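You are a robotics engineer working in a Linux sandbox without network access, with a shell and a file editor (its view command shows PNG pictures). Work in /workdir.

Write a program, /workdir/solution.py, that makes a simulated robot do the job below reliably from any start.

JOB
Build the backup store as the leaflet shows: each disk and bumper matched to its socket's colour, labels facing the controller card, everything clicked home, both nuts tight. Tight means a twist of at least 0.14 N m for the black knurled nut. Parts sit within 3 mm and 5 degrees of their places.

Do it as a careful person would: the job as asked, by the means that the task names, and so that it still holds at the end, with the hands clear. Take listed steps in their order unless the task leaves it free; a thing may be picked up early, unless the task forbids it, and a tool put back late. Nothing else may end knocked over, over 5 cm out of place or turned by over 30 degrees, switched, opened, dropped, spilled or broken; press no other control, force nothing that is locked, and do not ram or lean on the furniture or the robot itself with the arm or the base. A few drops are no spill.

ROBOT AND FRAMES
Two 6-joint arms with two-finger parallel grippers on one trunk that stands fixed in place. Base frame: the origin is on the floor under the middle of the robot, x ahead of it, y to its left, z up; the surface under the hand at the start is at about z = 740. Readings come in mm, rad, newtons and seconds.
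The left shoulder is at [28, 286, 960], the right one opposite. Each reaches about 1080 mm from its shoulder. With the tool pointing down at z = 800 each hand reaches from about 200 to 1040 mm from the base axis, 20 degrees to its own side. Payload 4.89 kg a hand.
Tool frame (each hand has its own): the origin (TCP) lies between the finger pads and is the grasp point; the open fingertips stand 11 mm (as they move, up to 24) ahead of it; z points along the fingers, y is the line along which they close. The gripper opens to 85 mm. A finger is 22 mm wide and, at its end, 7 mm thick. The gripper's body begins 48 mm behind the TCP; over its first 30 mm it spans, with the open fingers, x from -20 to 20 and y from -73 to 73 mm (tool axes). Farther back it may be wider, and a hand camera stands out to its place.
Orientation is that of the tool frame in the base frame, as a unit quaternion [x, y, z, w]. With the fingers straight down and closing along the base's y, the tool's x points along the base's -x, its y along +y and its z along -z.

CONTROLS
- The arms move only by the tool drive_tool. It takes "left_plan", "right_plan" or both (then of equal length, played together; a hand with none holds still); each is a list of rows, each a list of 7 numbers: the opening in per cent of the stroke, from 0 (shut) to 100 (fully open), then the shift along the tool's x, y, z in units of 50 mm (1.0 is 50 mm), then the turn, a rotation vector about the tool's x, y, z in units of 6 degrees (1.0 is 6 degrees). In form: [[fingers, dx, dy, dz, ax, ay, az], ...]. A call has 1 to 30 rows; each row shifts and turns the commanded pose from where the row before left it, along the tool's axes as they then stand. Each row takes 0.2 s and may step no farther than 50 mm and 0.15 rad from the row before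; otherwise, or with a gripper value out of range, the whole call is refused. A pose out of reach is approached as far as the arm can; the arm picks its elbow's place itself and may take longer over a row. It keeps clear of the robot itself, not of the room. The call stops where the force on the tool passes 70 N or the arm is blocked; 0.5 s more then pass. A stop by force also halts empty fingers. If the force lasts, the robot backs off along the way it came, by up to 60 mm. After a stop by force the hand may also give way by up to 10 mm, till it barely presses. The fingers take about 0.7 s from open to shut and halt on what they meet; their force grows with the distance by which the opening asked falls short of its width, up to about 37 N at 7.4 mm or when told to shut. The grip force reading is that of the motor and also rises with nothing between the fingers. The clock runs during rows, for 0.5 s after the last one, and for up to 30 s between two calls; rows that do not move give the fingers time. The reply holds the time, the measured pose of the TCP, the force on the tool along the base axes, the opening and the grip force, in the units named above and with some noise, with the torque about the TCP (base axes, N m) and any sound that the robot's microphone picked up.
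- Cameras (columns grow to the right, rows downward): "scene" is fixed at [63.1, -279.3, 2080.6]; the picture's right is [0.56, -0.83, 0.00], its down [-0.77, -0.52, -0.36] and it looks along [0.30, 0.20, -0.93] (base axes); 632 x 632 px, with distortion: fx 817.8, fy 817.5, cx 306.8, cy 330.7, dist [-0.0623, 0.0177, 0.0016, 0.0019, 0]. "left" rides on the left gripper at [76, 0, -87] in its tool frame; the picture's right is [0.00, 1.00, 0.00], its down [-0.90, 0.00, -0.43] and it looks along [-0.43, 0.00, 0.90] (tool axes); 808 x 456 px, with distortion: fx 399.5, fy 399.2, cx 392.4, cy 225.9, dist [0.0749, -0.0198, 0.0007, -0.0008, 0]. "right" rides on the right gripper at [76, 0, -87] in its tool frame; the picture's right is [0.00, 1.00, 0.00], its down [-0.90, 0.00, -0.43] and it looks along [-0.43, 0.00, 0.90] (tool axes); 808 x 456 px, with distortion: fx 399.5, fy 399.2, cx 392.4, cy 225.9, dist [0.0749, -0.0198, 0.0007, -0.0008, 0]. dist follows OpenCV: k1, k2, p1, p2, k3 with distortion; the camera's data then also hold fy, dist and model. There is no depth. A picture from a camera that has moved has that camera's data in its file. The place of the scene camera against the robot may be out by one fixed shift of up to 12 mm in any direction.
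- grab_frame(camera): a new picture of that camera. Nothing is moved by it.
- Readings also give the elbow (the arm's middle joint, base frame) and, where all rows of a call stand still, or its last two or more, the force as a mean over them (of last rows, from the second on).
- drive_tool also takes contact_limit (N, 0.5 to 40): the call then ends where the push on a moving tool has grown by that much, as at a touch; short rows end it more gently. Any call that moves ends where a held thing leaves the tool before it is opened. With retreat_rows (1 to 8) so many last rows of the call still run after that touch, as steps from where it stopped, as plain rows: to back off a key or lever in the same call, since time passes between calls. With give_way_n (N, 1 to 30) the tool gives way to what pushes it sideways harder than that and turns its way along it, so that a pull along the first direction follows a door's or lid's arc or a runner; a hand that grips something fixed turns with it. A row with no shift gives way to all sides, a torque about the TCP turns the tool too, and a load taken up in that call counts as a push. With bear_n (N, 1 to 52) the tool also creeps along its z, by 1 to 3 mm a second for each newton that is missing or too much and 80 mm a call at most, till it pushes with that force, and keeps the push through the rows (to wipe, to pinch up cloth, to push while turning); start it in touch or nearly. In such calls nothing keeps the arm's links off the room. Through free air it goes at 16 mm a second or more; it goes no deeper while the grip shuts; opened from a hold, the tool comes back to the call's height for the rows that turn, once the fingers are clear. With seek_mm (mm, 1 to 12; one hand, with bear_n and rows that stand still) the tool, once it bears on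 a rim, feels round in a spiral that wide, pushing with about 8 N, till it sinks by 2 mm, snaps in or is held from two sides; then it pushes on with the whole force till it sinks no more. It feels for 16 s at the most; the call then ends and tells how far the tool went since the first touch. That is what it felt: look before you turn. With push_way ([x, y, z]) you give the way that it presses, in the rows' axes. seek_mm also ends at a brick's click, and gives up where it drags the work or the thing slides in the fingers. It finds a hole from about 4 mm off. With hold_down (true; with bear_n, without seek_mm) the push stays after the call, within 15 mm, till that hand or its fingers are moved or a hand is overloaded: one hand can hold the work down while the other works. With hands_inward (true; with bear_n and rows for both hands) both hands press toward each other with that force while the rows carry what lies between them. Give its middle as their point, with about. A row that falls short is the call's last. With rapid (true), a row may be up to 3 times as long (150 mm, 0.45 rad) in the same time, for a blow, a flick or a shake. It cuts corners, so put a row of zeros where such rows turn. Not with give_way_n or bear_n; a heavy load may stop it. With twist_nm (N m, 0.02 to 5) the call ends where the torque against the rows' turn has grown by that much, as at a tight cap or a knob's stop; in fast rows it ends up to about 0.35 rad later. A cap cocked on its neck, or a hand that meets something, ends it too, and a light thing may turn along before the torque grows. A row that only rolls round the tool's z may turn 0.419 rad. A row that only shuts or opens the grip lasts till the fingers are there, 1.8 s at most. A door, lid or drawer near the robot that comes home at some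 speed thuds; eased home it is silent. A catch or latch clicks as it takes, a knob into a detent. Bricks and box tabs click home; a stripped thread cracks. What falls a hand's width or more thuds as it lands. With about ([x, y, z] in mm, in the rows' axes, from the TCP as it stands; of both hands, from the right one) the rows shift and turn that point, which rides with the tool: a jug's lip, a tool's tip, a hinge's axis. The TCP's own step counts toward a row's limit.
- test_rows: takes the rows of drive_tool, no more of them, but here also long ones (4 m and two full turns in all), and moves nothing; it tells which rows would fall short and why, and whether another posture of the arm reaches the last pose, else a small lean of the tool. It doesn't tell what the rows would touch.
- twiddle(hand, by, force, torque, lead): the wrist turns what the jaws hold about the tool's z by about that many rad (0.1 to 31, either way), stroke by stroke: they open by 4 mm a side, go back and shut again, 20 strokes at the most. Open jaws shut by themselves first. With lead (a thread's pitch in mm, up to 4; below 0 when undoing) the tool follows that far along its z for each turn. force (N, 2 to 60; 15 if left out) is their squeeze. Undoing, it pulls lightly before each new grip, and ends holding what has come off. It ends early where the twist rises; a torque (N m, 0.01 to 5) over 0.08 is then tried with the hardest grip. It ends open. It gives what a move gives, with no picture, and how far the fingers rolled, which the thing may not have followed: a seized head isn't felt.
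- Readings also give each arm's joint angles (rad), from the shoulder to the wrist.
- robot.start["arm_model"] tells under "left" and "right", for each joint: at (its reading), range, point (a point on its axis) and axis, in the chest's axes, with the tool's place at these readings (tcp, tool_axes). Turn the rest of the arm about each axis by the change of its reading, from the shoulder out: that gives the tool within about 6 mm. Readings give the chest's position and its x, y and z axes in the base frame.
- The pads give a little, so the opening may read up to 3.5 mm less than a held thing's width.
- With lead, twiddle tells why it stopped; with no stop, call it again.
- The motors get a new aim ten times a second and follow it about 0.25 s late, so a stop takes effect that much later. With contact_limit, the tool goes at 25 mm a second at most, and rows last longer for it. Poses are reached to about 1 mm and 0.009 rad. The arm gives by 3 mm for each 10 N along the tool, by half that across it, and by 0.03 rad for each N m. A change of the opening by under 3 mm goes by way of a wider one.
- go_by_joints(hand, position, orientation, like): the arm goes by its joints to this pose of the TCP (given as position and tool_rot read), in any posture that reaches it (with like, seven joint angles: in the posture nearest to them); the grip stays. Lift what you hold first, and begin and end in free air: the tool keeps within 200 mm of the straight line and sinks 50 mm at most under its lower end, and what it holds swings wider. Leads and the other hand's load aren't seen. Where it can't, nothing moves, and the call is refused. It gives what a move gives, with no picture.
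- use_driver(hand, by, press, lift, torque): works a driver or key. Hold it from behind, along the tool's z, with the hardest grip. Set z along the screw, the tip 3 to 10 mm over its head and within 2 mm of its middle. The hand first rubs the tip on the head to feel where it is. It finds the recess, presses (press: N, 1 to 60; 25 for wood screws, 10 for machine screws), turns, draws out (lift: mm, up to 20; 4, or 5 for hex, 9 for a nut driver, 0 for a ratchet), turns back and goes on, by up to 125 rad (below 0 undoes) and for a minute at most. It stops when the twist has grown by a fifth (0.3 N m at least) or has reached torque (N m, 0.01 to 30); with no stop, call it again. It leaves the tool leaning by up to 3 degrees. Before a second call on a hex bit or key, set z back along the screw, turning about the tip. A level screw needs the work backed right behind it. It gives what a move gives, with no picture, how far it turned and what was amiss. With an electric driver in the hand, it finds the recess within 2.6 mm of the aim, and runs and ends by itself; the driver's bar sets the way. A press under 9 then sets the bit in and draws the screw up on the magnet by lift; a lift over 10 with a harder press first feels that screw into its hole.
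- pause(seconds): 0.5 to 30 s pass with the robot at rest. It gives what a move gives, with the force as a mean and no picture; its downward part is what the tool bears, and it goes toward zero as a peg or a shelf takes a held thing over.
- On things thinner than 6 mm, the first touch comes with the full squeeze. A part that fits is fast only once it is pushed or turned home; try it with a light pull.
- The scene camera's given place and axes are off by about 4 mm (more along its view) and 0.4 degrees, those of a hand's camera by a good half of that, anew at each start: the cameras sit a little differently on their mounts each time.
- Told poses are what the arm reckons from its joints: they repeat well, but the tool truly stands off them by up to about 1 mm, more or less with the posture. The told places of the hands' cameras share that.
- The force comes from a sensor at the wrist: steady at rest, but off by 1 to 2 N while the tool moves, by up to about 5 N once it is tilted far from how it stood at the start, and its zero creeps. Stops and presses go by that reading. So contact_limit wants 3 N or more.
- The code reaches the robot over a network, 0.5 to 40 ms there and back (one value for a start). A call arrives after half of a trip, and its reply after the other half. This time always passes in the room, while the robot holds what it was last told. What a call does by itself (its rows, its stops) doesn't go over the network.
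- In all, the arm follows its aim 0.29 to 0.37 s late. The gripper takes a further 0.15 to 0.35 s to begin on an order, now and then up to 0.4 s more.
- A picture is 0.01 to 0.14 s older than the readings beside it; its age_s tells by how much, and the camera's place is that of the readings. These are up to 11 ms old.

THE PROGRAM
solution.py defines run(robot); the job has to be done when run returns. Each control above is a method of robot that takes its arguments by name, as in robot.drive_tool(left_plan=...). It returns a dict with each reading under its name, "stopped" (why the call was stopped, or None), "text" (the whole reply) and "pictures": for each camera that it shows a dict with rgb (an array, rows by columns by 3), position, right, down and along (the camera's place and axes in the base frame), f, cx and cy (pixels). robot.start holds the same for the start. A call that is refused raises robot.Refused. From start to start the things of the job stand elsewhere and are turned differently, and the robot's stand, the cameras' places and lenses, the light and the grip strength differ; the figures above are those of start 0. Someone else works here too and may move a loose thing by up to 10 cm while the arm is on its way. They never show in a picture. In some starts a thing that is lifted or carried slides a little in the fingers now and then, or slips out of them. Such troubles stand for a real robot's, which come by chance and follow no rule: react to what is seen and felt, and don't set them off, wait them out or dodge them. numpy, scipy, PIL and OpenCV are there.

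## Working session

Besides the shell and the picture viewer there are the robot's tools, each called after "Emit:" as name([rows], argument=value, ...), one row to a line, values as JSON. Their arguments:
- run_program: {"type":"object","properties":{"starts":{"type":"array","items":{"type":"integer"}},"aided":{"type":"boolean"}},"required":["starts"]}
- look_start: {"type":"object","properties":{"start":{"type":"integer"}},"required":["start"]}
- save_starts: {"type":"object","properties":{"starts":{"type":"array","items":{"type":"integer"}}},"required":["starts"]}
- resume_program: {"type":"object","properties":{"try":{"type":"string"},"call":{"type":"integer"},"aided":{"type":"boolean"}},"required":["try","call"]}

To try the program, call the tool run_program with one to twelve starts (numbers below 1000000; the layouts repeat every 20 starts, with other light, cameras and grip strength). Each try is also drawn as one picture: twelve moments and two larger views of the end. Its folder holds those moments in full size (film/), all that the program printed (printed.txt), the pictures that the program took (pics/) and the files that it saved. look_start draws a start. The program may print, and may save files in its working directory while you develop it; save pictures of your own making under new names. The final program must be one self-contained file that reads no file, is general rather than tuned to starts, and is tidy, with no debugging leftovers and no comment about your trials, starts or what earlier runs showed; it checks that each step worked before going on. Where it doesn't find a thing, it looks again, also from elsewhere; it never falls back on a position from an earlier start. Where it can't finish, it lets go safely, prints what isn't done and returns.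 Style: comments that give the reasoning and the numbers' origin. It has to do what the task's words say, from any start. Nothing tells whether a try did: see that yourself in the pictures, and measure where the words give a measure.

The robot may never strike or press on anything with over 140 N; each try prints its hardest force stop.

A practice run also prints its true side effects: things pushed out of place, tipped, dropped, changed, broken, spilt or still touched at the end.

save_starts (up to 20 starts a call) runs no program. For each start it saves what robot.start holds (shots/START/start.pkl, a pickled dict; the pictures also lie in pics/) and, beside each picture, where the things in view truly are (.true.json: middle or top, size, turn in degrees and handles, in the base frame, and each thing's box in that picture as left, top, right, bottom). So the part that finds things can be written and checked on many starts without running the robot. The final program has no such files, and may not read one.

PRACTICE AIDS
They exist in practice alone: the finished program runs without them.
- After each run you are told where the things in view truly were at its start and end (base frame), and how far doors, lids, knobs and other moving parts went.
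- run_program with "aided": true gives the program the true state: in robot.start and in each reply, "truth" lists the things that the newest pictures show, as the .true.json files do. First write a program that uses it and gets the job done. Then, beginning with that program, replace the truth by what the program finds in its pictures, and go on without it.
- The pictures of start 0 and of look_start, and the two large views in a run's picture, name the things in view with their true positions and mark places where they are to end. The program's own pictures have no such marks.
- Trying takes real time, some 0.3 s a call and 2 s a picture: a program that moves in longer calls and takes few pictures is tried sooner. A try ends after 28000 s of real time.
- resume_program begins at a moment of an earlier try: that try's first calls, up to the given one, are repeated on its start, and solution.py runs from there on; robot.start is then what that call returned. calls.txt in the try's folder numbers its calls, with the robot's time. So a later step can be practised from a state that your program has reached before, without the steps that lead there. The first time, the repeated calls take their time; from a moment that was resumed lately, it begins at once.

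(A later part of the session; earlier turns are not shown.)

```bash
cd /workdir && cat src/e_search.py src/f_hand.py
```

```text
# ------------------------------------------------------------------ finding shapes by their colours

def tones(rgb):
    """Lightness and two tints; shade changes the first and leaves the others (12 is the cameras' black level)."""
    red, green, blue = np.moveaxis(np.log(np.asarray(rgb, np.float32) + 12), -1, 0)
    return (red + green + blue) / 3, red - green, blue - green


def strangeness(seen, paint, darkest, brightest, palest=.55):
    """By how many spreads the tones seen differ from a paint's, which may be shaded, or paled by print and blur."""
    light, red, blue = tones(PAINT_RGB[paint])
    grey = tones(PAINT['white'])
    tint = np.array([red - grey[1], blue - grey[2]])
    red, blue = seen[1] - grey[1], seen[2] - grey[2]
    strength = np.clip((red * tint[0] + blue * tint[1]) / (tint @ tint + 1e-6), palest, 1.1)
    spread = .025 + .07 * norm(tint) + 1.2 * np.exp(-seen[0])           # dark pixels are grainier
    off = np.maximum(np.maximum(seen[0] - light - brightest, light + darkest - seen[0]), 0) / .08
    return np.sqrt(off ** 2 + ((red - strength * tint[0]) ** 2 + (blue - strength * tint[1]) ** 2) / spread ** 2)


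class Evidence:
    """A view without its lens distortion, telling for each pixel and paint: 1 it is that paint, -1 it is not."""

    def __init__(self, view):
        grid = np.stack(np.meshgrid(*map(np.arange, view.size)), -1)
        source = view.pixels(np.dstack([(grid - view.centre) / view.focal, np.ones(grid.shape[:2])]) * 100)
        self.tones = tones(cv2.remap(cv2.blur(view.image, (3, 3)), source.astype(np.float32), None, cv2.INTER_LINEAR))
        seen = view.inside(source, 0).astype(np.uint8)
        for shape, T in gripper_bodies(view):
            for box in shape.blocks:
                corners = apply(inv(view.camera) @ T, list(itertools.product(*box.T)))
                flat = view.centre + view.focal * corners[:, :2] / corners[:, 2:]
                cv2.fillConvexPoly(seen, cv2.convexHull(flat.astype(np.int32)), 0)
        seen[[0, -1]] = seen[:, [0, -1]] = 0
        self.seen, self.focal, self.centre = seen.astype(np.int8), view.focal.tolist(), (view.centre + .5).tolist()
        self.from_bench = strangeness(self.tones, PAINT_INDEX['bench'], -.7, .2, .9)
        self.layers, self.ready = np.zeros((len(PAINT), 2, *seen.shape), np.int8), set()

    def locate(self, x, y, z):
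        """The number of the pixel that shows each point of the camera's frame, and whether it is in sight."""
        height, width = self.seen.shape
        z = np.maximum(z, 1)
        at = (np.clip(y / z * self.focal[1] + self.centre[1], 0, height - 1).astype(np.int32) * width
              + np.clip(x / z * self.focal[0] + self.centre[0], 0, width - 1).astype(np.int32))
        return at, self.seen.take(at)

    def read(self, paints, upward, x, y, z):
        """The evidence for paints on upward or other faces at points of the camera's frame; whether each is in sight."""
        for paint in set(paints.tolist()) - self.ready:
            for layer, shade in zip(self.layers[paint], ((-.85, -.05), (-.3, .2))):
                strange = strangeness(self.tones, paint, *shade)
                layer[:] = np.clip(np.minimum(3.2, self.from_bench) - strange, -1, 1) * 100 * self.seen
            self.ready.add(paint)
        at, seen = self.locate(x, y, z)
        return self.layers.take(at + (2 * paints + upward) * self.seen.size) * np.float32(.01), seen


@functools.cache
def swatch(shape, count):
    """About count points at which to test a shape: on its skin, and in a halo 4 mm outside the edges of its hull.

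    Returns the points, two normals for each, their paints and their groups: one for each paint, and the last for
    the halo. A point of the halo lies outside the outline when its first face is in sight and its second is not."""
    points, normals, paints = shape.skin
    known = paints != PAINT_INDEX['unknown']
    kinds, areas = np.unique(paints[known], return_counts=True)
    shares = .6 * count * areas ** .3 / np.sum(areas ** .3)         # small patches tell like shapes apart
    rows = [(*points[k], *normals[k], 0, 0, 0, kind, group) for group, kind in enumerate(kinds)
            for k in np.flatnonzero(paints == kind)[:int(shares[group]) + 1]]
    half = np.ptp(shape.hull, axis=0) / 2 + 4
    faces = np.r_[np.eye(3), -np.eye(3)]
    for first, second in itertools.product(faces, faces):
        along = np.cross(first, second)
        many = int(.05 * count * abs(along @ half) / half.sum() + .7 * along.any())
        for s in (2 * np.arange(many) + 1) / max(many, 1) - 1:
            point = shape.hull.mean(0) + (first + second + along * s) * half
            nearest = np.argmin(norm(points - point) + 1e3 * (normals @ first < .5))
            if known[nearest]:
                rows.append((*point, *first, *second, paints[nearest], len(kinds)))
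    rows = np.array(rows, np.float32)
    groups = np.eye(len(kinds) + 1, dtype=np.float32)[rows[:, 10].astype(int)]
    return rows[:, :3], rows[:, 3:6], rows[:, 6:9], rows[:, 9].astype(np.int32), groups


def agreement(views, shape, poses, count=1000, others=None):
    """For each pose, from 1 to -1, how well the views show the shape's paints on it and other ones around it.

    With others, what those bodies and the shape itself hide at the first pose is left out."""
    points, first, second, paints, groups = swatch(shape, count)
    halo = groups[:, -1] > 0
    total, mass = np.zeros((2, len(poses), groups.shape[1]))
    for view in views:
        placed = inv(view.camera) @ poses
        middle = placed[:, :3] @ np.r_[shape.middle, 1]
        reach = np.ptp(shape.bounds, axis=0).max() / 2
        sighted = np.all(np.abs(middle[:, :2]) < middle[:, 2:] * view.size / view.focal / 2 + reach, 1)
        bare = True
        if others is not None and sighted.any():
            way = apply(poses[0], points) - view.camera[:3, 3]
            bare = halo | (cast([(shape, poses[0])] + others, view.camera[:3, 3], unit(way))[0] > norm(way) - 2)
        for some in np.array_split(np.flatnonzero(sighted), sighted.sum() * count // 50000 + 1):
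            T = placed[some, :3].astype(np.float32)
            eye = -np.einsum('nij,ni->nj', T[:, :, :3], T[:, :, 3])
            facing, flank = [(eye @ n.T - np.sum(points * n, 1)) / norm(eye)[:, None] for n in (first, second)]
            weight = np.where(halo, (facing > 0) & (flank < 0), np.maximum(facing, 0)) * bare
            x, y, z = (T.reshape(-1, 4) @ np.c_[points, np.ones_like(points[:, 0])].T).reshape(
                -1, 3, len(points)).transpose(1, 0, 2)
            value, seen = view.evidence.read(paints, poses[some, 2, :3] @ first.T > .6, x, y, z)
            total[some] += (weight * value) @ groups
            mass[some] += (weight * seen) @ groups
    total[:, -1] *= -1
    # The worst group counts most; one that is barely in sight tells nothing either way.
    return -np.log(np.mean(np.exp(-1.5 * total / (mass + .06 * groups.sum(0) + 1e-6)), 1)) / 1.5


def jostled(shape, T, steps, frame):
    """Many poses: T shifted by steps[:, :3] and turned by steps[:, 3:] about its middle, in the axes of frame."""
    turns = Rotation.from_rotvec(steps[:, 3:] @ frame[:3, :3].T, degrees=True).as_matrix()
    poses = np.tile(T, (len(steps), 1, 1))
    poses[:, :3, :3] = turns @ T[:3, :3]
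    poses[:, :3, 3] = apply(T, shape.middle) + steps[:, :3] @ frame[:3, :3].T - poses[:, :3, :3] @ shape.middle
    return poses


def climb(views, shape, T, sigma, frame=np.eye(4), others=None, rounds=7, crowd=48):
    """The best agreement near a pose, and its pose: rounds of random tries, the first as far off as sigma."""
    random = np.random.default_rng(0)
    for scale in np.geomspace(1, .12, rounds):
        steps = random.normal(size=(crowd, 6)) * np.asarray(sigma) * scale
        steps[0] = 0
        poses = jostled(shape, T, steps, frame)
        scores = agreement(views, shape, poses, 300, others)
        T = poses[scores.argmax()]
    return agreement(views, shape, T[None], 1000, others)[0], T


def likeliest(views, shape, middles, most):
    """Of these places for a shape's middle, those where the views best agree on one of its paints."""
    kinds = np.unique(shape.paints[shape.paints != PAINT_INDEX['unknown']]).repeat(2)
    total, mass = np.zeros(len(middles)), np.full(len(middles), .5)
    for view in views:
        value, seen = view.evidence.read(kinds, np.arange(len(kinds)) % 2,
                                         *apply(inv(view.camera), middles).T[:, :, None])
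        total, mass = total + value.max(1), mass + seen[:, 0]
    best = np.argsort(-total / mass)[:most]
    return middles[best[total[best] > 0]]


def search(views, shape, tries, sigma, most, others=()):
    """The likeliest poses of a shape that the other bodies leave room for, with their agreement, best first.

    tries lists pairs of rotations and places for the middle of its hull; each is tried with each."""
    poses = []
    for turns, middles in tries:
        some = np.tile(np.eye(4), (len(middles), len(turns), 1, 1))
        some[..., :3, :3] = turns
        some[..., :3, 3] = middles[:, None] - turns @ shape.hull.mean(0)
        poses.append(some.reshape(-1, 4, 4))
    poses = np.concatenate(poses)
    for count, kept in ((40, 15000), (150, 4000)):
        poses = poses[np.argsort(-agreement(views, shape, poses, count))[:kept]]
    found = []
    while len(poses) and len(found) < most:
        if overlap(shape, poses[0], others) < .15:
            found.append(climb(views, shape, poses[0], sigma))
        # Poses within 18 mm and 30 degrees lead to the same top; so do all at its place if it is round.
        apart = norm(poses[:, :3] @ np.r_[shape.middle, 1] - apply(poses[0], shape.middle))
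        alike = np.einsum('nij,ij->n', poses[:, :3, :3], poses[0, :3, :3]) > 2.73
        if not len(shape.boxes):
            alike = np.abs(poses[:, :3, 2] @ poses[0, :3, 2]) > .87
        poses = poses[(apart > 18) | ~alike]
    return sorted(found, key=lambda f: -f[0])


def bare_bench(views):
    """The places (x, y), 8 mm apart, that lie in large patches of the bench's colour."""
    grid = np.stack(np.meshgrid(np.arange(0, 1300, 8.), np.arange(-900, 900, 8.), [BENCH_Z]), -1)[:, :, 0]
    votes = np.zeros(grid.shape[:2])
    for view in views:
        evidence = view.evidence
        at, seen = evidence.locate(*np.moveaxis(apply(inv(view.camera), grid), -1, 0))
        votes += np.where(evidence.from_bench.take(at) < 2, 1, -.5) * seen
    patches = cv2.morphologyEx((votes > 0).astype(np.uint8), cv2.MORPH_OPEN, np.ones((3, 3)))
    _, labels, stats, _ = cv2.connectedComponentsWithStats(patches)
    return grid[(stats[:, cv2.CC_STAT_AREA] > 100)[labels] & (patches > 0)][:, :2]


def inside_by(outline, places):
    """How far each place lies inside a convex outline (below 0: outside)."""
    inward = unit(np.roll(outline, -1, 0) - outline)[:, ::-1] * [-1, 1]
    return np.min(places @ inward.T - np.sum(outline * inward, 1), 1)


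# ------------------------------------------------------------------ the arms

STROKE = 85.                                    # mm between the pads at 100 per cent
DOWN = pose(turn=(0, 180, 0))                   # fingers down, closing along y, the camera toward the robot
MOUNT = pose((76, 0, -87), (0, -25.5, 0)) @ spin(90)        # the camera in the tool's frame, as drawn
ROW_MM, ROW_DEG = 45., 8.                       # a row may step 50 mm and 0.15 rad
WRIST_LIMIT = 168.                              # the last joint turns 175 degrees either way


class Trouble(Exception):
    """A step did not work; the text says how."""


def heading(tool):
    """The tool's turn about the vertical, 0 with the camera toward the robot."""
    return np.degrees(np.arctan2(-tool[0, 1], tool[1, 1]))


def lean_of(tool):
    return 180. - tilt_of(tool)


class Hand:
    """One arm: its latest readings, its moves and its camera."""

    def __init__(self, robot, name):
        self.robot, self.name = robot, name
        self.side = 1 if name == 'left' else -1
        self.shoulder = np.r_[robot.start['arm_model'][name]['point'][0][:2], robot.start['chest position'][2]]
        self.mount = MOUNT
        self.aim = STROKE
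        self.clicked = False
        self.note(robot.start)
        self.goal = self.tool.copy()

    def note(self, reply):
        self.reply, self.stopped = reply, reply['stopped']
        self.tool = np.eye(4)
        self.tool[:3, :3] = Rotation.from_quat(reply[self.name + '_tool_rot']).as_matrix()
        self.tool[:3, 3] = reply[self.name + '_position']
        self.force = np.array(reply.get(self.name + '_mean force', reply[self.name + '_force']), float)
        self.opening = reply[self.name + '_grip_width']
        self.clicked = 'snap' in reply['text'] or self.clicked and 'heard: pop' not in reply['text']

    @property
    def position(self):
        return self.tool[:3, 3].copy()

    def pan(self, tool):
        """The shoulder's angle for this pose: the arm's plane passes 134 mm beside the wrist (arm_model)."""
        x, y, _ = tool[:3, 3] - 242. * tool[:3, 2] - self.shoulder
        return np.degrees(np.arctan2(-self.side * y, x) - np.arcsin(min(1., 134. / np.hypot(x, y))))

    def joints(self, tool):
        """Where the three wrist joints lie for this pose, from the tool inward (lengths from arm_model)."""
        pan = np.radians(self.pan(tool))
        outward = np.array([np.sin(pan), self.side * np.cos(pan), 0])
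        last = tool[:3, 3] - 242. * tool[:3, 2]
        middle = last + 100. * self.side * unit(np.cross(outward, tool[:3, 2]))
        return np.array([last, middle, middle + 127. * outward])

    def slack(self, tool):
        """The reach to spare (mm): upper arm and forearm make 813."""
        return 813. - norm(self.joints(tool)[2] - self.shoulder)

    def wrist(self, tool):
        """The last joint's angle for this pose."""
        last, middle, _ = self.joints(tool)
        x, y, _ = (middle - last) @ tool[:3, :3]
        return self.side * np.degrees(np.arctan2(y, x))

    def path(self, start, end, speed):
        """Poses from start to end, a row apart, easing in and out and turning the way the wrist allows."""
        yaws = [self.side * (self.wrist(T) - self.pan(T)) for T in (start, end)]
        leans = [spin(-yaw) @ T for yaw, T in zip(yaws, (start, end))]
        lean = turn_of(inv(leans[0]) @ leans[1])
        rows = max(norm(end[:3, 3] - start[:3, 3]) / speed, (abs(yaws[1] - yaws[0]) + norm(lean)) / ROW_DEG)
        steps = np.ones(max(int(np.ceil(rows)), 1))
        if len(steps) > 1:
            steps = np.r_[.5, steps[1:], .5]
        poses = []
        for s in np.cumsum(steps) / steps.sum():
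            T = spin(yaws[0] + s * (yaws[1] - yaws[0])) @ leans[0] @ pose(turn=s * lean)
            T[:3, 3] = start[:3, 3] + s * (end[:3, 3] - start[:3, 3])
            poses.append(T)
        return poses

    def drive(self, poses, **options):
        """Run through these poses, a row each. False if the robot stopped short.

        Rows count from the commanded pose, kept here as goal: the measured one strays from it by the joints' play."""
        for k in range(0, len(poses), 30):
            rows, start = [], self.goal
            for T in poses[k:k + 30]:
                step, self.goal = inv(self.goal) @ T, T
                rows.append([float(v) for v in (100 * self.aim / STROKE, *step[:3, 3] / 50, *turn_of(step) / 6)])
            self.note(self.robot.drive_tool(**{self.name + '_plan': rows}, **options))
            if self.stopped and 'as far along as the tool got' in self.stopped:
                way = unit(self.goal[:3, 3] - start[:3, 3])
                self.goal = shift(*(way * (way @ (self.position - self.goal[:3, 3])))) @ self.goal
            elif self.stopped:
                self.goal = self.tool.copy()
            if self.stopped:
                return False
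        return True

    def move(self, *targets, speed=ROW_MM, rest=1, **options):
        """Go straight from target to target; still rows let the lagging arm round no corner and come to rest."""
        poses = [self.goal]
        for T in targets:
            poses += self.path(poses[-1], T, speed) + [T] * rest
        return self.drive(poses[1:], **options)

    def go(self, *targets, **options):
        """A move through free air, repeated from the measured pose if the hand ends farther off than its play."""
        for _ in range(3):
            if not self.move(*targets, **options):
                return False
            error = inv(self.goal) @ self.tool
            if norm(error[:3, 3]) < 1.6 and norm(turn_of(error)) < .7:
                break
            self.goal, targets = self.tool.copy(), targets[-1:]
        return True

    def settle(self, target, **options):
        """Bring the measured pose, not just the commanded one, to a target close by."""
        for _ in range(3):
            error = inv(target) @ self.tool
            if norm(error[:3, 3]) < .3 and norm(turn_of(error)) < .25:
                break
            if not self.move(target @ inv(self.tool) @ self.goal, **options):
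                return False
        return True

    def grip(self, opening):
        self.aim = float(np.clip(opening, 0, STROKE))
        self.drive([self.goal])

    def look(self):
        view = View(self.robot.grab_frame(camera=self.name)['pictures'][self.name], self.name, None, self.opening)
        # The camera's axes are told to more digits than the tool's; its place is taken from the tool's.
        self.tool[:3, :3] = view.told[:3, :3] @ MOUNT[:3, :3].T
        view.tool = self.tool.copy()
        view.camera = view.tool @ self.mount
        return view

    def viewpoint(self, target, distance, yaw=0., lean=25.5):
        """A viewpoint within reach: where need be, the hand stays nearer its shoulder."""
        tool = viewpoint(target, distance, yaw, lean)
        while self.slack(tool) < 12:
            tool = shift(*unit(self.shoulder[:2] - tool[:2, 3]) * 10) @ tool
        return tool


def viewpoint(target, distance, yaw=0., lean=25.5):
    """The tool's pose that has the camera this far from the target, its axis leaning this much from the vertical."""
    tool = spin(yaw) @ pose(turn=(0, 25.5 - lean, 0)) @ DOWN
    camera = tool @ MOUNT
    return shift(*(np.asarray(target, float) - distance * camera[:3, 2] - camera[:3, 3])) @ tool
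```

```bash
cd /workdir && cat src/g_holds.py src/h_scene.py src/i_arms.py
```

```text
# ------------------------------------------------------------------ holds

def surface(boxes, spacing):
    """Points on the faces of boxes (x0, x1, y0, y1, z0, z1)."""
    points = []
    for box in np.reshape(boxes, (-1, 3, 2)):
        grid = np.array(list(itertools.product(*[np.linspace(a, b, int(np.ceil(abs(b - a) / spacing)) + 1)
                                                 for a, b in box])))
        points.append(grid[np.isclose(grid[:, :, None], box).any((1, 2))])
    return np.concatenate(points)


@functools.cache
def gripper_points(width, opening):
    """Points on the room that the gripper takes between these two openings, in the tool's frame.

    All but the pads is drawn 3 mm larger than it is, and the pads end 1.5 mm short of what they hold."""
    inner, outer, tip = width / 2 + 1.5, opening / 2, fingertip(width)
    wide = max(outer + 33, 64)
    side = np.r_[surface([-11, 11, inner, outer + 7, tip - 34, tip], 5.5),
                 surface([-11, 11, outer + 7, outer + 16, tip - 34, fingertip(opening) - 10], 7),
                 surface([-22, 22, inner, outer + 30, -45, tip - 34], 8)]
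    behind = np.r_[surface([-23, 23, -wide, wide, -78, -45], 9), surface([-42, 42, -45, 45, -170, -78], 15),
                   surface([55, 100, -28, 28, -115, -70], 12)]          # the body, the wrist and the camera
    return np.r_[side, side * [1, -1, 1], behind]


def clearance(points, bodies, enough=15.):
    """The least distance from points to the bench and to bodies, as far as it is under enough."""
    least = min(enough, points[:, 2].min() - BENCH_Z)
    for shape, T in bodies:
        own = apply(inv(T), points)
        own = own[np.all((own > shape.bounds[0] - enough) & (own < shape.bounds[1] + enough), 1)]
        if len(own):
            least = min(least, shape.distance(own).min())
    return least


@dataclasses.dataclass
class Hold:
    """A way to hold a part: the tool's pose in the part's frame, the width held, and how poor a hold it is."""
    tool: np.ndarray
    width: float
    cost: float

    def opening(self, margin):
        return min(self.width + 2 * margin, STROKE)

    def points(self, margin):
        return gripper_points(self.width, self.opening(margin))


def holds_across(axis, box, cost=0., deepest=28.):
    """Holds on a box (x0, x1, y0, y1, z0, z1) of a part, closing along one axis, from all round and at several depths."""
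    box = np.reshape(box, (3, 2)).astype(float)
    closing, first = np.eye(3)[axis], np.eye(3)[1 if axis == 2 else 2]
    face = np.array(list(itertools.product(*[[box[k].mean()] if k == axis else np.linspace(*box[k], 25)
                                             for k in range(3)])))
    holds = []
    for angle, depth, sign in itertools.product(range(0, 360, 15), (28, 22, 17, 14, 11.5, 9, 6, 4), (1, -1)):
        along = -pose(turn=angle * closing)[:3, :3] @ first
        tool = np.eye(4)
        tool[:3, :3] = np.array([np.cross(sign * closing, along), sign * closing, along]).T
        flat = face @ tool[:3, :3]
        tips = flat[:, 2].min() + depth
        if depth > deepest or tips > flat[:, 2].max() + 11:
            continue
        between = flat[flat[:, 2] <= tips]
        across, width = between[:, 0].mean(), np.ptp(box[axis])
        tool[:3, 3] = tool[:3, :3] @ (across, flat[0, 1], tips - fingertip(width))
        # The longer the stretch that the pads cover, the farther the part may slide before it is lost.
        covered = tips - between[np.abs(between[:, 0] - across) <= 11, 2].min()
        holds.append(Hold(tool, width, cost + np.log(28 / max(covered, 1.))))
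    return holds


class Part:
    """A piece of the store: how it looks, how it may be held, where it belongs and where it is.

    seat is its foot's place on the base; its guides begin rim above that; at first it waits at the height stand.
    turns are those about its z that leave it the same; the last stretch of its way, thread, is not pushed but screwed."""

    def __init__(self, name, shape, seat, rim, holds, stand=0., turns=(0, 180), clicks=True, waiting=None, thread=0.):
        self.name, self.shape, self.seat, self.rim, self.holds = name, shape, shift(*seat), rim, holds
        self.stand, self.turns, self.clicks, self.waiting, self.thread = stand, turns, clicks, waiting or shape, thread
        self.pose, self.last, self.seated = None, None, False

    @property
    def middle(self):
        return apply(self.pose, self.shape.middle)

    def lose(self):
        self.pose, self.last = None, self.middle


def parts_in_order():
    """The parts in the order of the leaflet's steps."""
    colours = ('yellow', 'blue', 'green', 'red')
    wall = holds_across(1, (-9, 9, -5.9, 5.9, 8.5, 62)) + holds_across(2, (-58, 58, -2, 2, 0, 62), 1)
    disk = holds_across(1, (-4.8, 4.8, -35.15, 35.15, 0, 99.5)) + holds_across(0, (-4.8, 4.8, -35, 35, 0, 99.5), 1)
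    bumper = holds_across(1, (-7.6, 7.6, -37.9, 37.9, 0, 13.7))
    nut = holds_across(1, (-3, 3, -10.8, 10.8, 0, 17))
    return [
        # The backplane's two middle sockets are held: beside the board there is no room between the guides.
        Part('backplane', BACKPLANE, (0, 0, 13.6), 3, holds_across(0, (-18.5, 18.5, -21, 21, 1.6, 8.5))
             + holds_across(1, (-52, 52, -21.9, 21.9, 0, 8.5), 2), stand=10, turns=(0,)),
        *[Part('wall', WALL, (0, y, PLATE), 5.3, wall) for y in (WALL_Y, -WALL_Y)],
        Part('fan', FAN, (FAN_X, 0, PLATE), 12.6, holds_across(1, (-7.6, 7.6, -34.8, 34.8, 0, 69.6))
             + holds_across(2, (-7.6, 7.6, -34.8, 34.8, 0, 69.6), 1), stand=RACK_FLOOR, turns=(0,), clicks=False),
        Part('filter', FILTER, (FILTER_X, 0, PLATE), 12.6, holds_across(1, (-1.8, 1.8, -12, 12, 69, 88))
             + holds_across(1, (-3, 3, -35.15, 35.15, 0, 69), 1), stand=RACK_FLOOR, clicks=False),
        Part('card', CARD, (CARD_X, 0, PLATE), 9, holds_across(1, (-.8, .8, -28.2, 28.2, 6, 80))
             + holds_across(1, (.8, 6.9, -21.15, 21.15, 63, 80), 1), stand=RACK_FLOOR, turns=(0,), clicks=False),
        *[Part(colour + ' disk', disk_shape(colour), (SOCKET_X[colour], 0, 23), 51, disk, stand=RACK_FLOOR, turns=(0,),
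               waiting=racked_disk_shape(colour)) for colour in colours],
        *[Part(colour + ' bumper', bumper_shape(colour), (SOCKET_X[colour], 0, 117), 6, bumper) for colour in colours],
        Part('bar', BAR, (0, 0, 131.5), POST_TOP - 131.5, holds_across(1, (-30, 30, -6, 6, 18, 25.2))
             + holds_across(1, (-30, 30, -22, 22, 0, 4.2), 1), clicks=False),
        *[Part('nut', NUT, (x, 0, 135.5), POST_TOP - 135.5, nut, turns=range(0, 360, 45), clicks=False,
               thread=4.5)
          for x in (-POST_X, POST_X)]]


# ------------------------------------------------------------------ what is where

UPRIGHT, TUMBLED = (2.5, 2.5, 0, 0, 0, 4), (3, 3, 3, 8, 8, 8)       # how far the tries of a search lie apart
SHOWS = .95                 # a part counts as seen from this measure on; look-alikes stay under about 1
STANCES = [pose(turn=turn) for turn in ((0, 0, 0), (0, 90, 0), (0, -90, 0), (90, 0, 0), (-90, 0, 0), (180, 0, 0))]


def grid_around(centre, radius, step):
    places = np.stack(np.meshgrid(*[np.arange(-radius, radius + 1, step)] * 2), -1).reshape(-1, 2)
    return places[norm(places) <= radius] + centre[:2]


def standing(shape, stance, height=0.):
    """The pose in which a shape, turned so, rests at this height with the middle of its hull over the origin."""
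    return shift(*-apply(stance, shape.hull.mean(0))[:2],
                 BENCH_Z + height - apply(stance, shape.corners)[:, 2].min()) @ stance


def levelled(shape, T, z):
    """T set upright with its foot at the height z; the shape's middle, which is the best measured, stays put."""
    return shift(*apply(T, shape.middle)[:2], z) @ spin(yaw_of(T)) @ shift(*-shape.middle[:2])


def lying_tries(views, shape, rest, places):
    """What search has to try for a shape that rests in this way at one of the places."""
    step = 15 if np.ptp(shape.bounds, axis=0).max() < 90 else 10
    middles = np.c_[places, np.full(len(places), apply(rest, shape.hull.mean(0))[2])]
    return (np.array([(spin(yaw) @ rest)[:3, :3] for yaw in range(0, 360, step)]),
            likeliest(views, shape, middles, 15000))


def judged(views, shape, T, sigma, others, frame=np.eye(4)):
    """A pose refined on the edges, and before it how well the shape shows there.

    That is the agreement of the colours plus the share of the edges found: over 1.2 for a part in plain sight."""
    fit = Fit(views, shape, T, sigma, others, (4, 2, 1.5), frame)
    return agreement(views, shape, fit.pose[None], 1000, others)[0] + fit.share, fit.pose


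def best(candidates):
    return max(candidates, key=lambda candidate: candidate[0], default=(-1., None))


class Scene:
    """What is known of the bench: its outline, the leaflet, the base, the stands and the parts."""

    def __init__(self):
        self.parts = parts_in_order()
        self.outline, self.base, self.stands, self.leaflet = None, None, [], []

    def place(self, part):
        return self.base @ part.seat if part.seated else part.pose

    def bodies(self, without=None):
        return [(BASE, self.base)] + self.stands + [(part.shape, self.place(part)) for part in self.parts
                                                    if part is not without and self.place(part) is not None]

    def find_base(self, views):
        places = grid_around(np.array([600., 0.]), 450, 8.)
        score, T = best(search(views, FAR_BASE, [lying_tries(views, FAR_BASE, shift(z=BENCH_Z), places)], UPRIGHT, 4))
        if score > .5:
            self.base = T
        return score > .5

    def follow_base(self, views, load=()):
        """Refit the base with what is seated on it: it lies loose and creeps. Returns the share of its edges found.

        The walls only hide things here: their dark ribs give poor edges."""
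        riders = [part for part in self.parts if part.seated and part.shape is not WALL]
        others = [(part.shape, self.place(part)) for part in self.parts
                  if part not in riders and self.place(part) is not None]
        fit = Fit(views, BASE, levelled(BASE, self.base, BENCH_Z), (1.2, 1.2, .4, .03, .03, .4), others + list(load),
                  riders=[(part.shape, part.seat) for part in riders])
        if fit.share > .4:
            self.base = fit.pose
        return fit.share

    def map_bench(self, views):
        """The bench's outline, and the room that the leaflet takes: it hides the bench from some 200 mm behind the base."""
        bare = bare_bench(views)
        self.outline = cv2.convexHull(bare.astype(np.float32))[:, 0]
        x, y = (bare - self.base[:2, 3]).T
        rows = np.unique(y[np.abs(y) < 120])
        slope, far = theilslopes([x[(y == row) & (x < 350)].max(initial=0) for row in rows], rows, method='joint')[:2]
        foot = shift(*self.base[:2, 3] + (far, 0), BENCH_Z) @ spin(-np.degrees(np.arctan(slope)))
        x, y, _ = apply(inv(foot), np.c_[bare, 0 * x]).T
        beside = np.r_[y[(x > 25) & (x < 60) & (np.abs(y) > 60)], -400, 400]
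        slab = Shape(blunt=[('paper', 0, 200, beside[beside < 0].max(), beside[beside > 0].min(), -100, 320)])
        self.leaflet = [(slab, foot @ pose(turn=(0, 25, 0)))]               # it leans back by some 30 degrees

    def either_way(self, views, part, T, lead=0.):
        """T, or T turned end for end if the views favour that by more than lead."""
        both = [T, T @ spin(180)]
        scores = [agreement(views, part.shape, S[None], 2000, self.bodies(part))[0] for S in both]
        return both[int(len(part.turns) == 1 and scores[1] > scores[0] + lead)]

    def measure(self, views, part, T, sigma, shape=None):
        """Refine a part's pose by its colours, then by its edges. Returns how well it shows and the pose."""
        others, shape = self.bodies(part), shape or part.shape
        return judged(views, shape, climb(views, shape, T, sigma, others=others)[1], np.maximum(sigma, .3), others)

    def free(self, places, part, margin):
        """Those of the places that lie on the bench and under no other known thing."""
        keep = inside_by(self.outline, places) > -25            # the bench has a rim of another colour
        for shape, T in self.bodies(part):
            if shape not in dict(self.stands) or not part.stand:
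                own = apply(inv(T), np.c_[places, np.full(len(places), apply(T, shape.middle)[2])])
                keep &= ~np.all((own > shape.bounds[0] - margin) & (own < shape.bounds[1] + margin), 1)
        return places[keep]

    def find(self, part, views, centre, radius):
        """Search the views for a part that stands as at the start, within radius of the centre. True if found."""
        part.pose, shape = None, part.waiting
        places = self.free(grid_around(centre, radius, 8. if shape is BAR else 4.), part, 3)
        tries = [lying_tries(views, shape, standing(shape, STANCES[0], part.stand), places)]
        found = search(views, shape, tries, UPRIGHT, 8, self.bodies(part))
        shows, T = best([self.measure(views, part, T, (1, 1, .3, 1, 1, 1), shape)
                         for score, T in found[:5] if score > found[0][0] - .25])
        if shows > SHOWS:
            part.pose = levelled(shape, T, BENCH_Z + part.stand)
        return part.pose is not None

    def find_all(self, views):
        """Search for every part that is not known yet; the plainest first, which rule out places for the rest."""
        sought = [part for part in self.parts if self.place(part) is None]
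        for kind in ('backplane', 'disk', 'filter', 'fan', 'bar', 'bumper', 'wall', 'card', 'nut'):
            some = [part for part in sought if part.name.endswith(kind)]
            found = [self.find(part, views, self.base[:3, 3], 620) for part in some]
            stand = dict(disk=DISK_RACK, filter=FAN_RACK, backplane=BLOCK).get(kind)
            if stand and found and all(found) and stand not in dict(self.stands):
                middle = np.mean([part.pose[:2, 3] for part in some], 0)
                self.stands.append((stand, shift(*middle, BENCH_Z) @ spin(yaw_of(some[0].pose))))
        for part in sought:
            if part.pose is not None:
                part.pose = self.either_way(views, part, part.pose)


# ------------------------------------------------------------------ moving among the things

LEAN_LIMIT = 62.            # two such leans turn a part by over a right angle, and the wrist stays off its singular pose
APPROACH = 40.              # the open hand comes and goes this far along its fingers: more than the deepest hold


@dataclasses.dataclass
class Plan:
    """How a part gets from pick, its present pose, to put, a pose in the base's frame.

    margin is the fingers' room on each side as they come; held is the part's pose in the tool's frame."""
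    part: Part
    hand: Hand
    hold: Hold
    pick: np.ndarray
    put: np.ndarray
    seats: bool
    margin: float
    held: np.ndarray

    @property
    def holding(self):
        """Whether the fingers stand at the part's width; they may read up to 3.5 mm less."""
        return -3.5 < self.hand.opening - self.hold.width < 2 and self.hand.aim < self.hold.width


def room(hand, tool, points, bodies):
    """The least gap, up to 15 mm, from other things to points that ride with the tool or to the wrist's housings."""
    return min(clearance(apply(tool, points), bodies), clearance(hand.joints(tool), bodies, 80) - 65)


def strain(hand, tool):
    """How poorly a pose suits a hand: inf where it leans too far or is out of reach."""
    lean = lean_of(tool)
    if lean > LEAN_LIMIT:
        return np.inf
    slack, wrist = min(hand.slack(tool), hand.slack(shift(z=90) @ tool)), abs(hand.wrist(tool))
    if slack < 4 or wrist > WRIST_LIMIT:
        return np.inf
    across = max(0., -hand.side * tool[1, 3])           # how far it works on the other hand's side
    return (lean / 35) ** 2 + max(0., 1 - slack / 70) + .2 * (wrist / WRIST_LIMIT) ** 4 + across / 600


class Arms:
    """Both arms, moved with the scene in mind. One works while the other stands aside."""

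    def __init__(self, robot, scene):
        self.scene = scene
        self.hands = [Hand(robot, 'left'), Hand(robot, 'right')]

    def obstacles(self, without=None):
        return self.scene.bodies(without) + self.scene.leaflet

    def nearest(self, place):
        return min(self.hands, key=lambda hand: norm(hand.shoulder - place))

    def park(self, hand):
        aside = shift(400, hand.side * 480, 1130) @ DOWN
        if norm(hand.position - aside[:3, 3]) > 20:
            self.travel(hand, aside)

    def use(self, hand):
        self.park(self.hands[hand is self.hands[0]])

    def crossing(self, hand, target, plan):
        """The lowest way across to a target that passes all known things by 12 mm: its two ends."""
        if self.scene.outline is None:
            return [raised(T, max(T[2, 3], 1100)) for T in (hand.goal, target)]        # over the leaflet's top
        points, sag, lowest = gripper_points(hand.opening // 1, max(hand.aim, hand.opening) // 1), [], BENCH_Z + 120
        if plan:
            load = apply(plan.held, np.r_[plan.part.shape.corners, plan.part.shape.skin[0][:300]])
            sag, lowest = [shift(z=-25)], BENCH_Z                       # the load may slide down in the fingers
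        bodies = self.obstacles(plan and plan.part)
        for z in np.arange(max(lowest, min(hand.goal[2, 3], target[2, 3])), 1150, 15):
            ends = [raised(T, max(T[2, 3], z)) for T in (hand.goal, target)]
            if all(room(hand, T, points, bodies) > 12 and all(clearance(apply(S @ T, load), bodies) > 8 for S in sag)
                   for T in ends[:1] + hand.path(*ends, 20)):
                return ends
        return [raised(T, max(T[2, 3], 1050)) for T in (hand.goal, target)]

    def travel(self, hand, target, plan=None):
        """Go up, across and down to a target; with a plan, carrying its part."""
        stops = [hand.goal, *self.crossing(hand, target, plan), target]
        stops = [T for before, T in zip(stops, stops[1:]) if not np.allclose(before, T)] or [target]
        if not hand.go(*stops, speed=25. if plan else ROW_MM) or plan and not plan.holding:
            raise Trouble('the way was cut short: %s' % hand.stopped)

    def look_at(self, hand, target, distance, yaw=0., lean=25.5):
        """A view of a place from at least this distance, farther where the hand would be in something's way."""
        self.use(hand)
        for distance in np.arange(distance, distance + 200, 20):
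            tool = hand.viewpoint(target, distance, yaw, lean)
            if self.scene.outline is None or room(hand, tool, gripper_points(0, STROKE), self.obstacles()) > 14:
                break
        self.travel(hand, tool)
        hand.move(hand.goal)                # a picture is older than the pose told with it, so the hand must be still
        return hand.look()

    def fits(self, part, hand, hold, T, margin, bodies):
        """Whether the open fingers can come to and leave a part at the pose T, and can lift or lower it."""
        tool, points = T @ hold.tool, hold.points(margin)
        return (all(room(hand, tool @ shift(z=-back), points, bodies + [(part.shape, T)]) > .7
                    for back in np.linspace(0, APPROACH, 4))
                and all(room(hand, shift(z=up) @ tool, points, bodies) > .7 for up in (15, 30, 60)))

    def plan(self, part, start, puts, seats, hands, bodies):
        """The least strained plan that takes a part from start to one of puts without touching the bodies, or None."""
        picks, options = [start @ spin(turn) for turn in part.turns if turn < 180], []
        places = [self.scene.base @ put for put in puts]
        for hand, (k, hold) in itertools.product(hands, enumerate(part.holds)):
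            if seats and part.shape is NUT and lean_of(hold.tool) > 1:
                continue                    # the wrist has to turn about the nut's axis
            before = [strain(hand, T @ hold.tool) for T in picks]
            after = [strain(hand, T @ hold.tool) for T in places] if min(before) < np.inf else []
            for (i, first), (j, second) in itertools.product(enumerate(before), enumerate(after)):
                if first + second < np.inf:
                    turn = abs(hand.wrist(picks[i] @ hold.tool) - hand.wrist(places[j] @ hold.tool))
                    options.append((hold.cost + first + second + turn / 500, hand, k, i, j))

        @functools.cache
        def fits(hand, k, number, margin):
            return self.fits(part, hand, part.holds[k], (picks + places)[number], margin, bodies)

        for _, hand, k, i, j in sorted(options, key=lambda option: option[0]):
            if fits(hand, k, i, 4) and fits(hand, k, len(picks) + j, 3.5):
                return Plan(part, hand, part.holds[k], picks[i], puts[j], seats, 7 if fits(hand, k, i, 7) else 4,
                            inv(part.holds[k].tool))
        return None

    def choose(self, part, first=None):
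        """A plan that seats the part. The hand named first is kept if it will do."""
        seats = [part.seat @ spin(turn) for turn in part.turns]
        for hands in [[first]] * bool(first) + [self.hands]:
            plan = self.plan(part, part.pose, seats, True, hands, self.obstacles(part))
            if plan:
                return plan
        raise Trouble('there is no way to take hold of it')
```

```bash
cd /workdir && cat src/j_job.py dev/rec.py dev/mk.sh dev/lg.sh
```

```text
# ------------------------------------------------------------------ the job

TIGHT = .2                  # N m: the 0.14 that is asked for, and room for the wrist sensor's error


class Job:
    def __init__(self, robot):
        self.robot, self.scene = robot, Scene()
        self.arms = Arms(robot, self.scene)

    # ---- finding things

    def find_base(self):
        """Look down on the bench from more and more places till the base shows."""
        views = []
        for hand, sights in zip(self.arms.hands * 2, (((540, 110), (620, -60)), ((480, -150), (700, -100)),
                                                      ((400, 0), (760, 200)), ((420, -300), (800, 0)))):
            views += [self.arms.look_at(hand, (x, y, BENCH_Z), 540, 0, 14) for x, y in sights]
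            if self.scene.find_base(views):
                return
        raise Trouble('the base is not to be seen')

    def sweep(self, hand):
        """Views of the base from three sides, then of the hand's own half of the bench."""
        side, middle = hand.side, self.scene.base[:3, 3]
        sights = (((0, 0), 300, -70, 25), ((0, -60), 300, 0, 15), ((0, 0), 300, 70, 25), ((0, 170), 380, 0, 20),
                  ((20, 330), 460, 0, 15), ((-20, 220), 430, -90, 30))
        return [self.arms.look_at(hand, middle + (x, side * y, 5), distance, side * yaw, lean)
                for (x, y), distance, yaw, lean in sights]

    def survey(self):
        """Find the base, learn from it how each camera really sits on its hand, and find the parts."""
        self.find_base()
        views = []
        for hand in self.arms.hands:
            some = self.sweep(hand)
            # From afar the base looks the same end for end; its guides tell which way round it lies.
            fits = [calibrate(some[:4], self.scene.base @ spin(turn), MOUNT) for turn in (0, 180)]
            self.scene.base, hand.mount, share = max(fits, key=lambda fit: fit[2])
            if share < .6:
                raise Trouble('the base does not show clearly to the %s camera' % hand.name)
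            for view in some:
                view.camera = view.tool @ hand.mount
            views += some
        self.scene.map_bench(views)
        self.scene.find_all(views)

    def search_for(self, part):
        """Look for a part around where it last was, then all over the bench."""
        if part.last is not None:
            hand, place = self.arms.nearest(part.last), np.r_[part.last[:2], BENCH_Z]
            views = [self.arms.look_at(hand, place, 380, hand.side * yaw) for yaw in (-70, 0, 70)]
            if self.scene.find(part, views, place, 260):
                return
        views = [view for hand in self.arms.hands for view in self.sweep(hand)]
        if not self.scene.find(part, views, self.scene.base[:3, 3], 620):
            raise Trouble('it is not to be seen')

    def inspect(self, plan):
        """Measure a part from close by: across the way that it will be held, then along it."""
        part, hand = plan.part, plan.hand
        top = np.r_[part.middle[:2], apply(part.pose, part.shape.corners)[:, 2].max() - 10]
        along = heading(plan.pick @ plan.hold.tool)
        across = min((along - 90, along + 90), key=lambda yaw: abs(hand.wrist(hand.viewpoint(top, 200, yaw))))
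        hand.aim = STROKE
        views = [self.arms.look_at(hand, top, distance, yaw) for distance, yaw in ((215, across), (190, along))]
        flat = tilt_of(part.pose) < 4 and part.stand != RACK_FLOOR         # in a rack a part may lean
        shows, T = self.scene.measure(views, part, part.pose, (2, 2, .3, .3, .3, 2) if flat else (2, 2, .5, 1, 1, 2))
        if shows < .7:
            part.lose()
            raise Trouble('it is no longer where it was')
        part.pose = self.scene.either_way(views, part, levelled(part.shape, T, T[2, 3]) if flat else T, .05)

    # ---- handling

    def take(self, plan):
        """Close the fingers on the part and lift it off what it stands on."""
        part, hand, tool = plan.part, plan.hand, plan.pick @ plan.hold.tool
        self.arms.use(hand)
        hand.aim = plan.hold.opening(plan.margin)
        self.arms.travel(hand, tool @ shift(z=-APPROACH))
        if not (hand.move(tool, contact_limit=5) and hand.settle(tool, contact_limit=5)):
            hand.move(hand.goal @ shift(z=-APPROACH))
            raise Trouble('the fingers met something on their way to it')
        # It may have been moved since the last look, and closing on a corner would knock it over.
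        view = hand.look()
        judged([view], part.shape, plan.pick, (.5, .5, .5, .3, .3, .3), self.scene.bodies(part))
        hand.grip(plan.hold.width - 12)                 # the squeeze is full from 7.4 mm short of the width
        if not plan.holding:
            self.let_go(plan, plan.margin)
            raise Trouble('the fingers did not close on it')
        part.lose()
        hand.move(shift(z=25) @ hand.goal, contact_limit=12)

    def let_go(self, plan, margin=3.5):
        hand = plan.hand
        hand.grip(max(plan.hold.opening(margin), hand.opening))
        hand.move(hand.goal @ shift(z=-APPROACH), contact_limit=10)

    def watch_hold(self, plan, view):
        """Correct where the part is taken to lie in the fingers. It mostly stays put; else it slides down, or swings.

        A freer fit always matches a little better, so each has to win by a lead."""
        shape, others, T = plan.part.shape, self.scene.bodies(plan.part), view.tool @ plan.held

        def tried(guess, sigma, lead):
            shows, found = judged([view], shape, guess, sigma, others, view.tool)
            return shows - lead, found, lead

        tries = [tried(T, (.5, .3, .5, .3, .5, .3), 0)]
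        tries += [tried(shift(z=-slide) @ T, (.5, .3, 1.2, .3, .5, .3), .1) for slide in np.arange(3, 28, 3)]
        swung = climb([view], shape, best(tries)[1], (3, 0, 3, 0, 8, 0), view.tool, others)[1]
        _, found, lead = best(tries + [tried(swung, (2, .3, 2, .3, 2, .3), .25)])
        return inv(view.tool) @ found, lead > 0

    def over(self, plan, height):
        """The tool's pose that has the part this high over where it is to go."""
        return shift(z=height) @ self.scene.base @ plan.put @ inv(plan.held)

    def gap(self, plan):
        return plan.hand.tool[2, 3] - self.over(plan, 0)[2, 3]

    def line_up(self, plan):
        """Bring the part just over its guides, with it and the base measured in the same pictures."""
        part, hand = plan.part, plan.hand
        self.arms.travel(hand, self.over(plan, part.rim + 30), plan)
        trusted = plan.held
        for height in (part.rim + 30, part.rim + 4):
            if hand.move(self.over(plan, height), contact_limit=5):
                hand.settle(self.over(plan, height), contact_limit=5)
            if not plan.holding:
                raise Trouble('it slipped out of the fingers')
            view, plan.held = hand.look(), trusted
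            plan.held, moved = self.watch_hold(plan, view)
            trusted = plan.held if moved else trusted
            self.scene.follow_base([view], [(part.shape, view.tool @ plan.held)])
        hand.settle(self.over(plan, part.rim + 3), contact_limit=5)

    def push(self, plan, seek):
        """Lower the part into its guides, feeling round for them if it meets their rim. True when it is home."""
        part, hand = plan.part, plan.hand
        idle, hand.clicked = hand.force[2], False

        def home():
            return hand.clicked if part.clicks else self.gap(plan) < part.thread + 1.8

        hand.move(shift(z=-self.gap(plan) - 3) @ hand.goal, contact_limit=5)
        if plan.holding and not home():
            hand.drive([hand.goal] * 3, bear_n=12, seek_mm=seek, push_way=(-hand.goal[2, :3]).tolist())
            hand.goal = hand.tool.copy()
        # The arm gives 3 mm for each 10 N; from 29 N on the part would slide in the fingers.
        for _ in range(5):
            if home() or not plan.holding or hand.force[2] - idle > 18:
                break
            hand.drive([shift(z=-2) @ hand.goal] * 2)
        hand.drive([raised(hand.goal, hand.position[2] - 1)] * 2)
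        return home()

    def tighten(self, plan):
        """Run a nut down its M5 thread (0.8 mm a turn) till the wrist feels the twist. It ends with the jaws open."""
        hand = plan.hand
        for _ in range(7):
            hand.note(self.robot.twiddle(hand=hand.name, by=31, force=15, torque=TIGHT, lead=.8))
            hand.goal, hand.aim = hand.tool.copy(), hand.opening
            if hand.stopped:
                return 'rose to the torque' in hand.stopped
        return False

    def confirm(self, plan):
        """Look at a part that has been let go in its seat, and at the base, which may have crept under the push."""
        part, hand, scene = plan.part, plan.hand, self.scene
        part.pose = scene.base @ plan.put
        hand.aim = STROKE
        view = self.arms.look_at(hand, part.middle, 200 + part.shape.middle[2], heading(hand.goal))
        scene.follow_base([view])
        seat = scene.base @ plan.put
        there, _ = judged([view], part.shape, seat, (.5, .5, .5, .5, .5, .5), scene.bodies(part))
        shows, T = scene.measure([view], part, seat, (2, 2, 3, 4, 4, 2))
        part.seated = True

    def seat(self, plan):
        part = plan.part
        for seek in (2, 3, 4):
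            self.line_up(plan)
            if self.push(plan, seek):
                break
            if not plan.holding:
                raise Trouble('it slipped out of the fingers')
            plan.hand.move(raised(plan.hand.goal, self.over(plan, part.rim + 5)[2, 3]), contact_limit=15)
        else:
            raise Trouble('it does not go home')
        if part.thread and not self.tighten(plan):
            self.let_go(plan)
            raise Trouble('it does not come tight')
        self.let_go(plan)
        self.confirm(plan)

    def set_down(self, plan, T):
        """Put the held part down at a pose, lowering it till it bears."""
        hand = plan.hand
        self.arms.travel(hand, shift(z=30) @ T @ inv(plan.held), plan)
        plan.held = self.watch_hold(plan, hand.look())[0]
        hand.settle(shift(z=30) @ T @ inv(plan.held), contact_limit=5)
        hand.move(shift(z=-34) @ hand.goal, contact_limit=4)
        self.let_go(plan, plan.margin)
        plan.part.pose = T

    def attempt(self, part):
        """One try at a part."""
        if part.pose is None:
            self.search_for(part)
        plan = self.arms.choose(part)
        self.inspect(plan)
        plan = self.arms.choose(part, plan.hand)
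        self.take(plan)
        try:
            self.seat(plan)
        except Trouble:
            part.last = plan.hand.position
            if plan.holding:
                self.set_down(plan, plan.pick)
            raise

    def build(self):
        """Seat the parts in order; each rests on those before it, so the first that fails ends the job."""
        self.survey()
        for part in self.scene.parts:
            for _ in range(5):
                try:
                    self.attempt(part)
                except Trouble as trouble:
                    print('%s: %s' % (part.name, trouble))
                if part.seated:
                    break
            else:
                return

    def finish(self):
        """Take the hands away and tell how far the job has come."""
        for hand in self.arms.hands:
            self.arms.park(hand)
        left = [part.name for part in self.scene.parts if not part.seated]
        print('Not done: ' + ', '.join(left) if left else 'The store is built.')


def run(robot):
    job = Job(robot)
    try:
        job.build()
    except (Trouble, robot.Refused) as trouble:
        print('Stopped: %s' % trouble)
    job.finish()


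# ---- development only: log and save what the hands see
import pickle as _pk, time as _time, traceback as _tb, builtins as _bi
np.set_printoptions(precision=2, suppress=True, linewidth=200)
_N, TAG, _LOG, TRUTH, _JOB, _QUIET = [0], [''], open('log.txt', 'w'), [[]], [None], [0]
def log(*a):
    _bi.print(*a, file=_LOG); _LOG.flush()
def print(*a):
    log('PRINT', *a); _bi.print(*a)
def P(T):
    return 'None' if T is None else '(%s / %s)' % (','.join('%.1f' % q for q in T[:3, 3]), ','.join('%.1f' % q for q in turn_of(T)))
class Spy:
    def __init__(self, robot): self.r = robot; self.start = robot.start; self.Refused = robot.Refused; self.n = 0
    def __getattr__(self, name):
        def call(**k):
            self.n += 1; reply = getattr(self.r, name)(**k)
            if name == 'grab_frame': TRUTH[0] = reply.get('truth', [])
            return reply
        return call
def true_of(part, near):
    c = [t for t in TRUTH[0] if part.name.split()[0] in t['name'] and part.name.split()[-1] in t['name'] and 'rack' not in t['name'] and 'block' not in t['name']]
    return min(c, key=lambda t: norm(np.array(t['centre']) - near)) if c else None
def true_err(part, T):
    m = apply(T, part.shape.middle); t = true_of(part, m)
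    return 'true %s dyaw %.0f tilt %s' % ((np.array(t['centre']) - m).round(1), (t['yaw'] - yaw_of(T) + 90) % 180 - 90, t['tilt']) if t else 'true -'
def wrapm(cls, name):
    def deco(f):
        old = getattr(cls, name)
        setattr(cls, name, lambda *a, **k: f(old, *a, **k))
    return deco
def state():
    sc = _JOB[0].scene
    return dict(base=sc.base, outline=sc.outline, parts=[(p.name, p.pose, p.seated, p.last) for p in sc.parts],
                stands=[([DISK_RACK, FAN_RACK, BLOCK].index(s), T) for s, T in sc.stands], leaflet=[(s.bounds, T) for s, T in sc.leaflet],
                mounts=[h.mount for h in _JOB[0].arms.hands], goals=[h.goal for h in _JOB[0].arms.hands], aims=[h.aim for h in _JOB[0].arms.hands])
_PLAN = [None]
@wrapm(Hand, 'look')
def _(old, self):
    v = old(self); _N[0] += 1; v.name = '%03d_%s_%s' % (_N[0], self.name[0], TAG[0].replace(' ', '-'))
    pl = _PLAN[0]
    _pk.dump(dict(rgb=v.raw, told=v.told, tool=v.tool, camera=v.camera, hand=v.hand, opening=v.opening, focal=v.focal, centre=v.centre, dist=v.dist, truth=TRUTH[0], state=state(),
                  plan=pl and dict(part=_JOB[0].scene.parts.index(pl.part), held=pl.held, nominal=inv(pl.hold.tool), pick=pl.pick, put=pl.put)), open(v.name + '.view', 'wb'))
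    log('  look', v.name, 'call', self.robot.n)
    return v
@wrapm(Hand, 'note')
def _(old, self, reply):
    old(self, reply)
    extra = [l for l in reply['text'].split('\n') if not l.startswith(('left', 'right', 'chest', 'time'))]
    e = inv(getattr(self, 'goal', self.tool)) @ self.tool
    f = lambda v, n=1: ','.join('%.*f' % (n, q) for q in v)
    log(' %.0f %s %s h%.0f e%s/%s F%s M%s w%.1f q%.0f %s' % (reply['time'], self.name[0], f(self.tool[:3, 3]), heading(self.tool), f(self.tool[:3, :3] @ e[:3, 3]), f(turn_of(e)), f(self.force, 0), f(reply[self.name + '_moment'], 2), self.opening, reply[self.name + '_finger_force'], ' | '.join(extra).replace("the force on the tool changed by as much as was asked; the commanded pose now lies on the row's line, as far along as the tool got", 'TOUCH').replace('; the commanded pose is now the measured one', '')))
_judged, _J = judged, []
def judged(*a, **k):
    r = _judged(*a, **k); _J.append(r); return r
def tagged(name):
    @wrapm(Job, name)
    def _(old, self, x=None, *a, **k):
        part = getattr(x, 'part', x); before = TAG[0]
        if isinstance(x, Plan): _PLAN[0] = x
        TAG[0] = (part.name + '_' if isinstance(part, Part) else '') + name.replace('_', ''); _J.clear(); t0 = _time.process_time()
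        if name == 'attempt': log('==', part.name, 'call', self.robot.n); _pk.dump(state(), open('state_%04d.pk' % self.robot.n, 'wb'))
        try: r = old(self, *([] if x is None else [x]), *a, **k); return r
        finally:
            TAG[0] = before
            if name == 'survey': log('SURVEY cpu %.0f' % (_time.process_time() - t0), 'missing', [p.name for p in self.scene.parts if p.pose is None], 'base', P(self.scene.base), [P(inv(MOUNT) @ h.mount) for h in self.arms.hands])
            if name == 'inspect': log('INSPECT', part.name, ['%.2f' % j[0] for j in _J], 'moved', P(inv(x.pick) @ part.pose) if part.pose is not None else '', true_err(part, part.pose if part.pose is not None else x.pick))
            if name == 'take': log('TAKE', part.name, x.hand.name, 'w%.0f cost %.1f lean %.0f m%d' % (x.hold.width, x.hold.cost, lean_of(x.pick @ x.hold.tool), x.margin), ['%.2f' % j[0] for j in _J], 'opening %.1f' % x.hand.opening)
            if name == 'search_for': log('SEARCH cpu %.0f' % (_time.process_time() - t0), part.name, ['%.2f' % j[0] for j in _J], P(part.pose), true_err(part, part.pose) if part.pose is not None else true_of(part, np.zeros(3)))
            if name == 'confirm': S = self.scene.base @ x.put; log('CONFIRM', part.name, ['%.2f %s' % (j[0], P(inv(S) @ j[1])) for j in _J], true_err(part, S), part.seated)
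for _n in ('survey', 'search_for', 'inspect', 'take', 'line_up', 'confirm', 'set_down', 'attempt'): tagged(_n)
@wrapm(Job, 'watch_hold')
def _(old, self, plan, view):
    _J.clear(); held, moved = old(self, plan, view)
    log('HOLD', plan.part.name, 'moved' if moved else 'same', P(held @ plan.hold.tool), '%.2f slid %.2f swung %.2f' % (_J[0][0], max(j[0] for j in _J[1:-1]), _J[-1][0]), true_err(plan.part, view.tool @ held))
    return held, moved
@wrapm(Scene, 'follow_base')
def _(old, self, *a, **k):
    B = self.base; share = old(self, *a, **k); log('BASE %.2f' % share, P(inv(B) @ self.base)); return share
@wrapm(Hand, 'drive')
def _(old, self, poses, **k):
    if 'seek_mm' in k: log('SEEK at gap %.1f' % _JOB[0].gap(_PLAN[0]))
    return old(self, poses, **k)
@wrapm(Job, 'push')
def _(old, self, plan, seek):
    r = old(self, plan, seek); log('PUSH', plan.part.name, r, 'gap %.1f' % self.gap(plan), 'click' * plan.hand.clicked); return r
@wrapm(Job, 'tighten')
def _(old, self, plan):
    r = old(self, plan); log('TIGHTEN', r, 'gap %.1f' % self.gap(plan)); return r
@wrapm(Job, '__init__')
def _(old, self, robot):
    _JOB[0] = self; old(self, Spy(robot))
_run = run
def run(robot):
    try: _run(robot)
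    except Exception:
        print(_tb.format_exc())
    log('END cpu %.0f' % _time.process_time())
#!/bin/bash
# mk.sh [extra.py] : development build
cd /workdir; cat src/[a-z]_*.py dev/rec.py "$@" > solution.py; python3 -m py_compile solution.py
#!/bin/bash
# lg.sh run : the log without plain moves
grep -E '^[A-Z=]|heard|stopped|Trace' /workdir/runs/$1/log.txt | grep -v '^ .*TOUCH$' | cut -c1-${2:-170}
```

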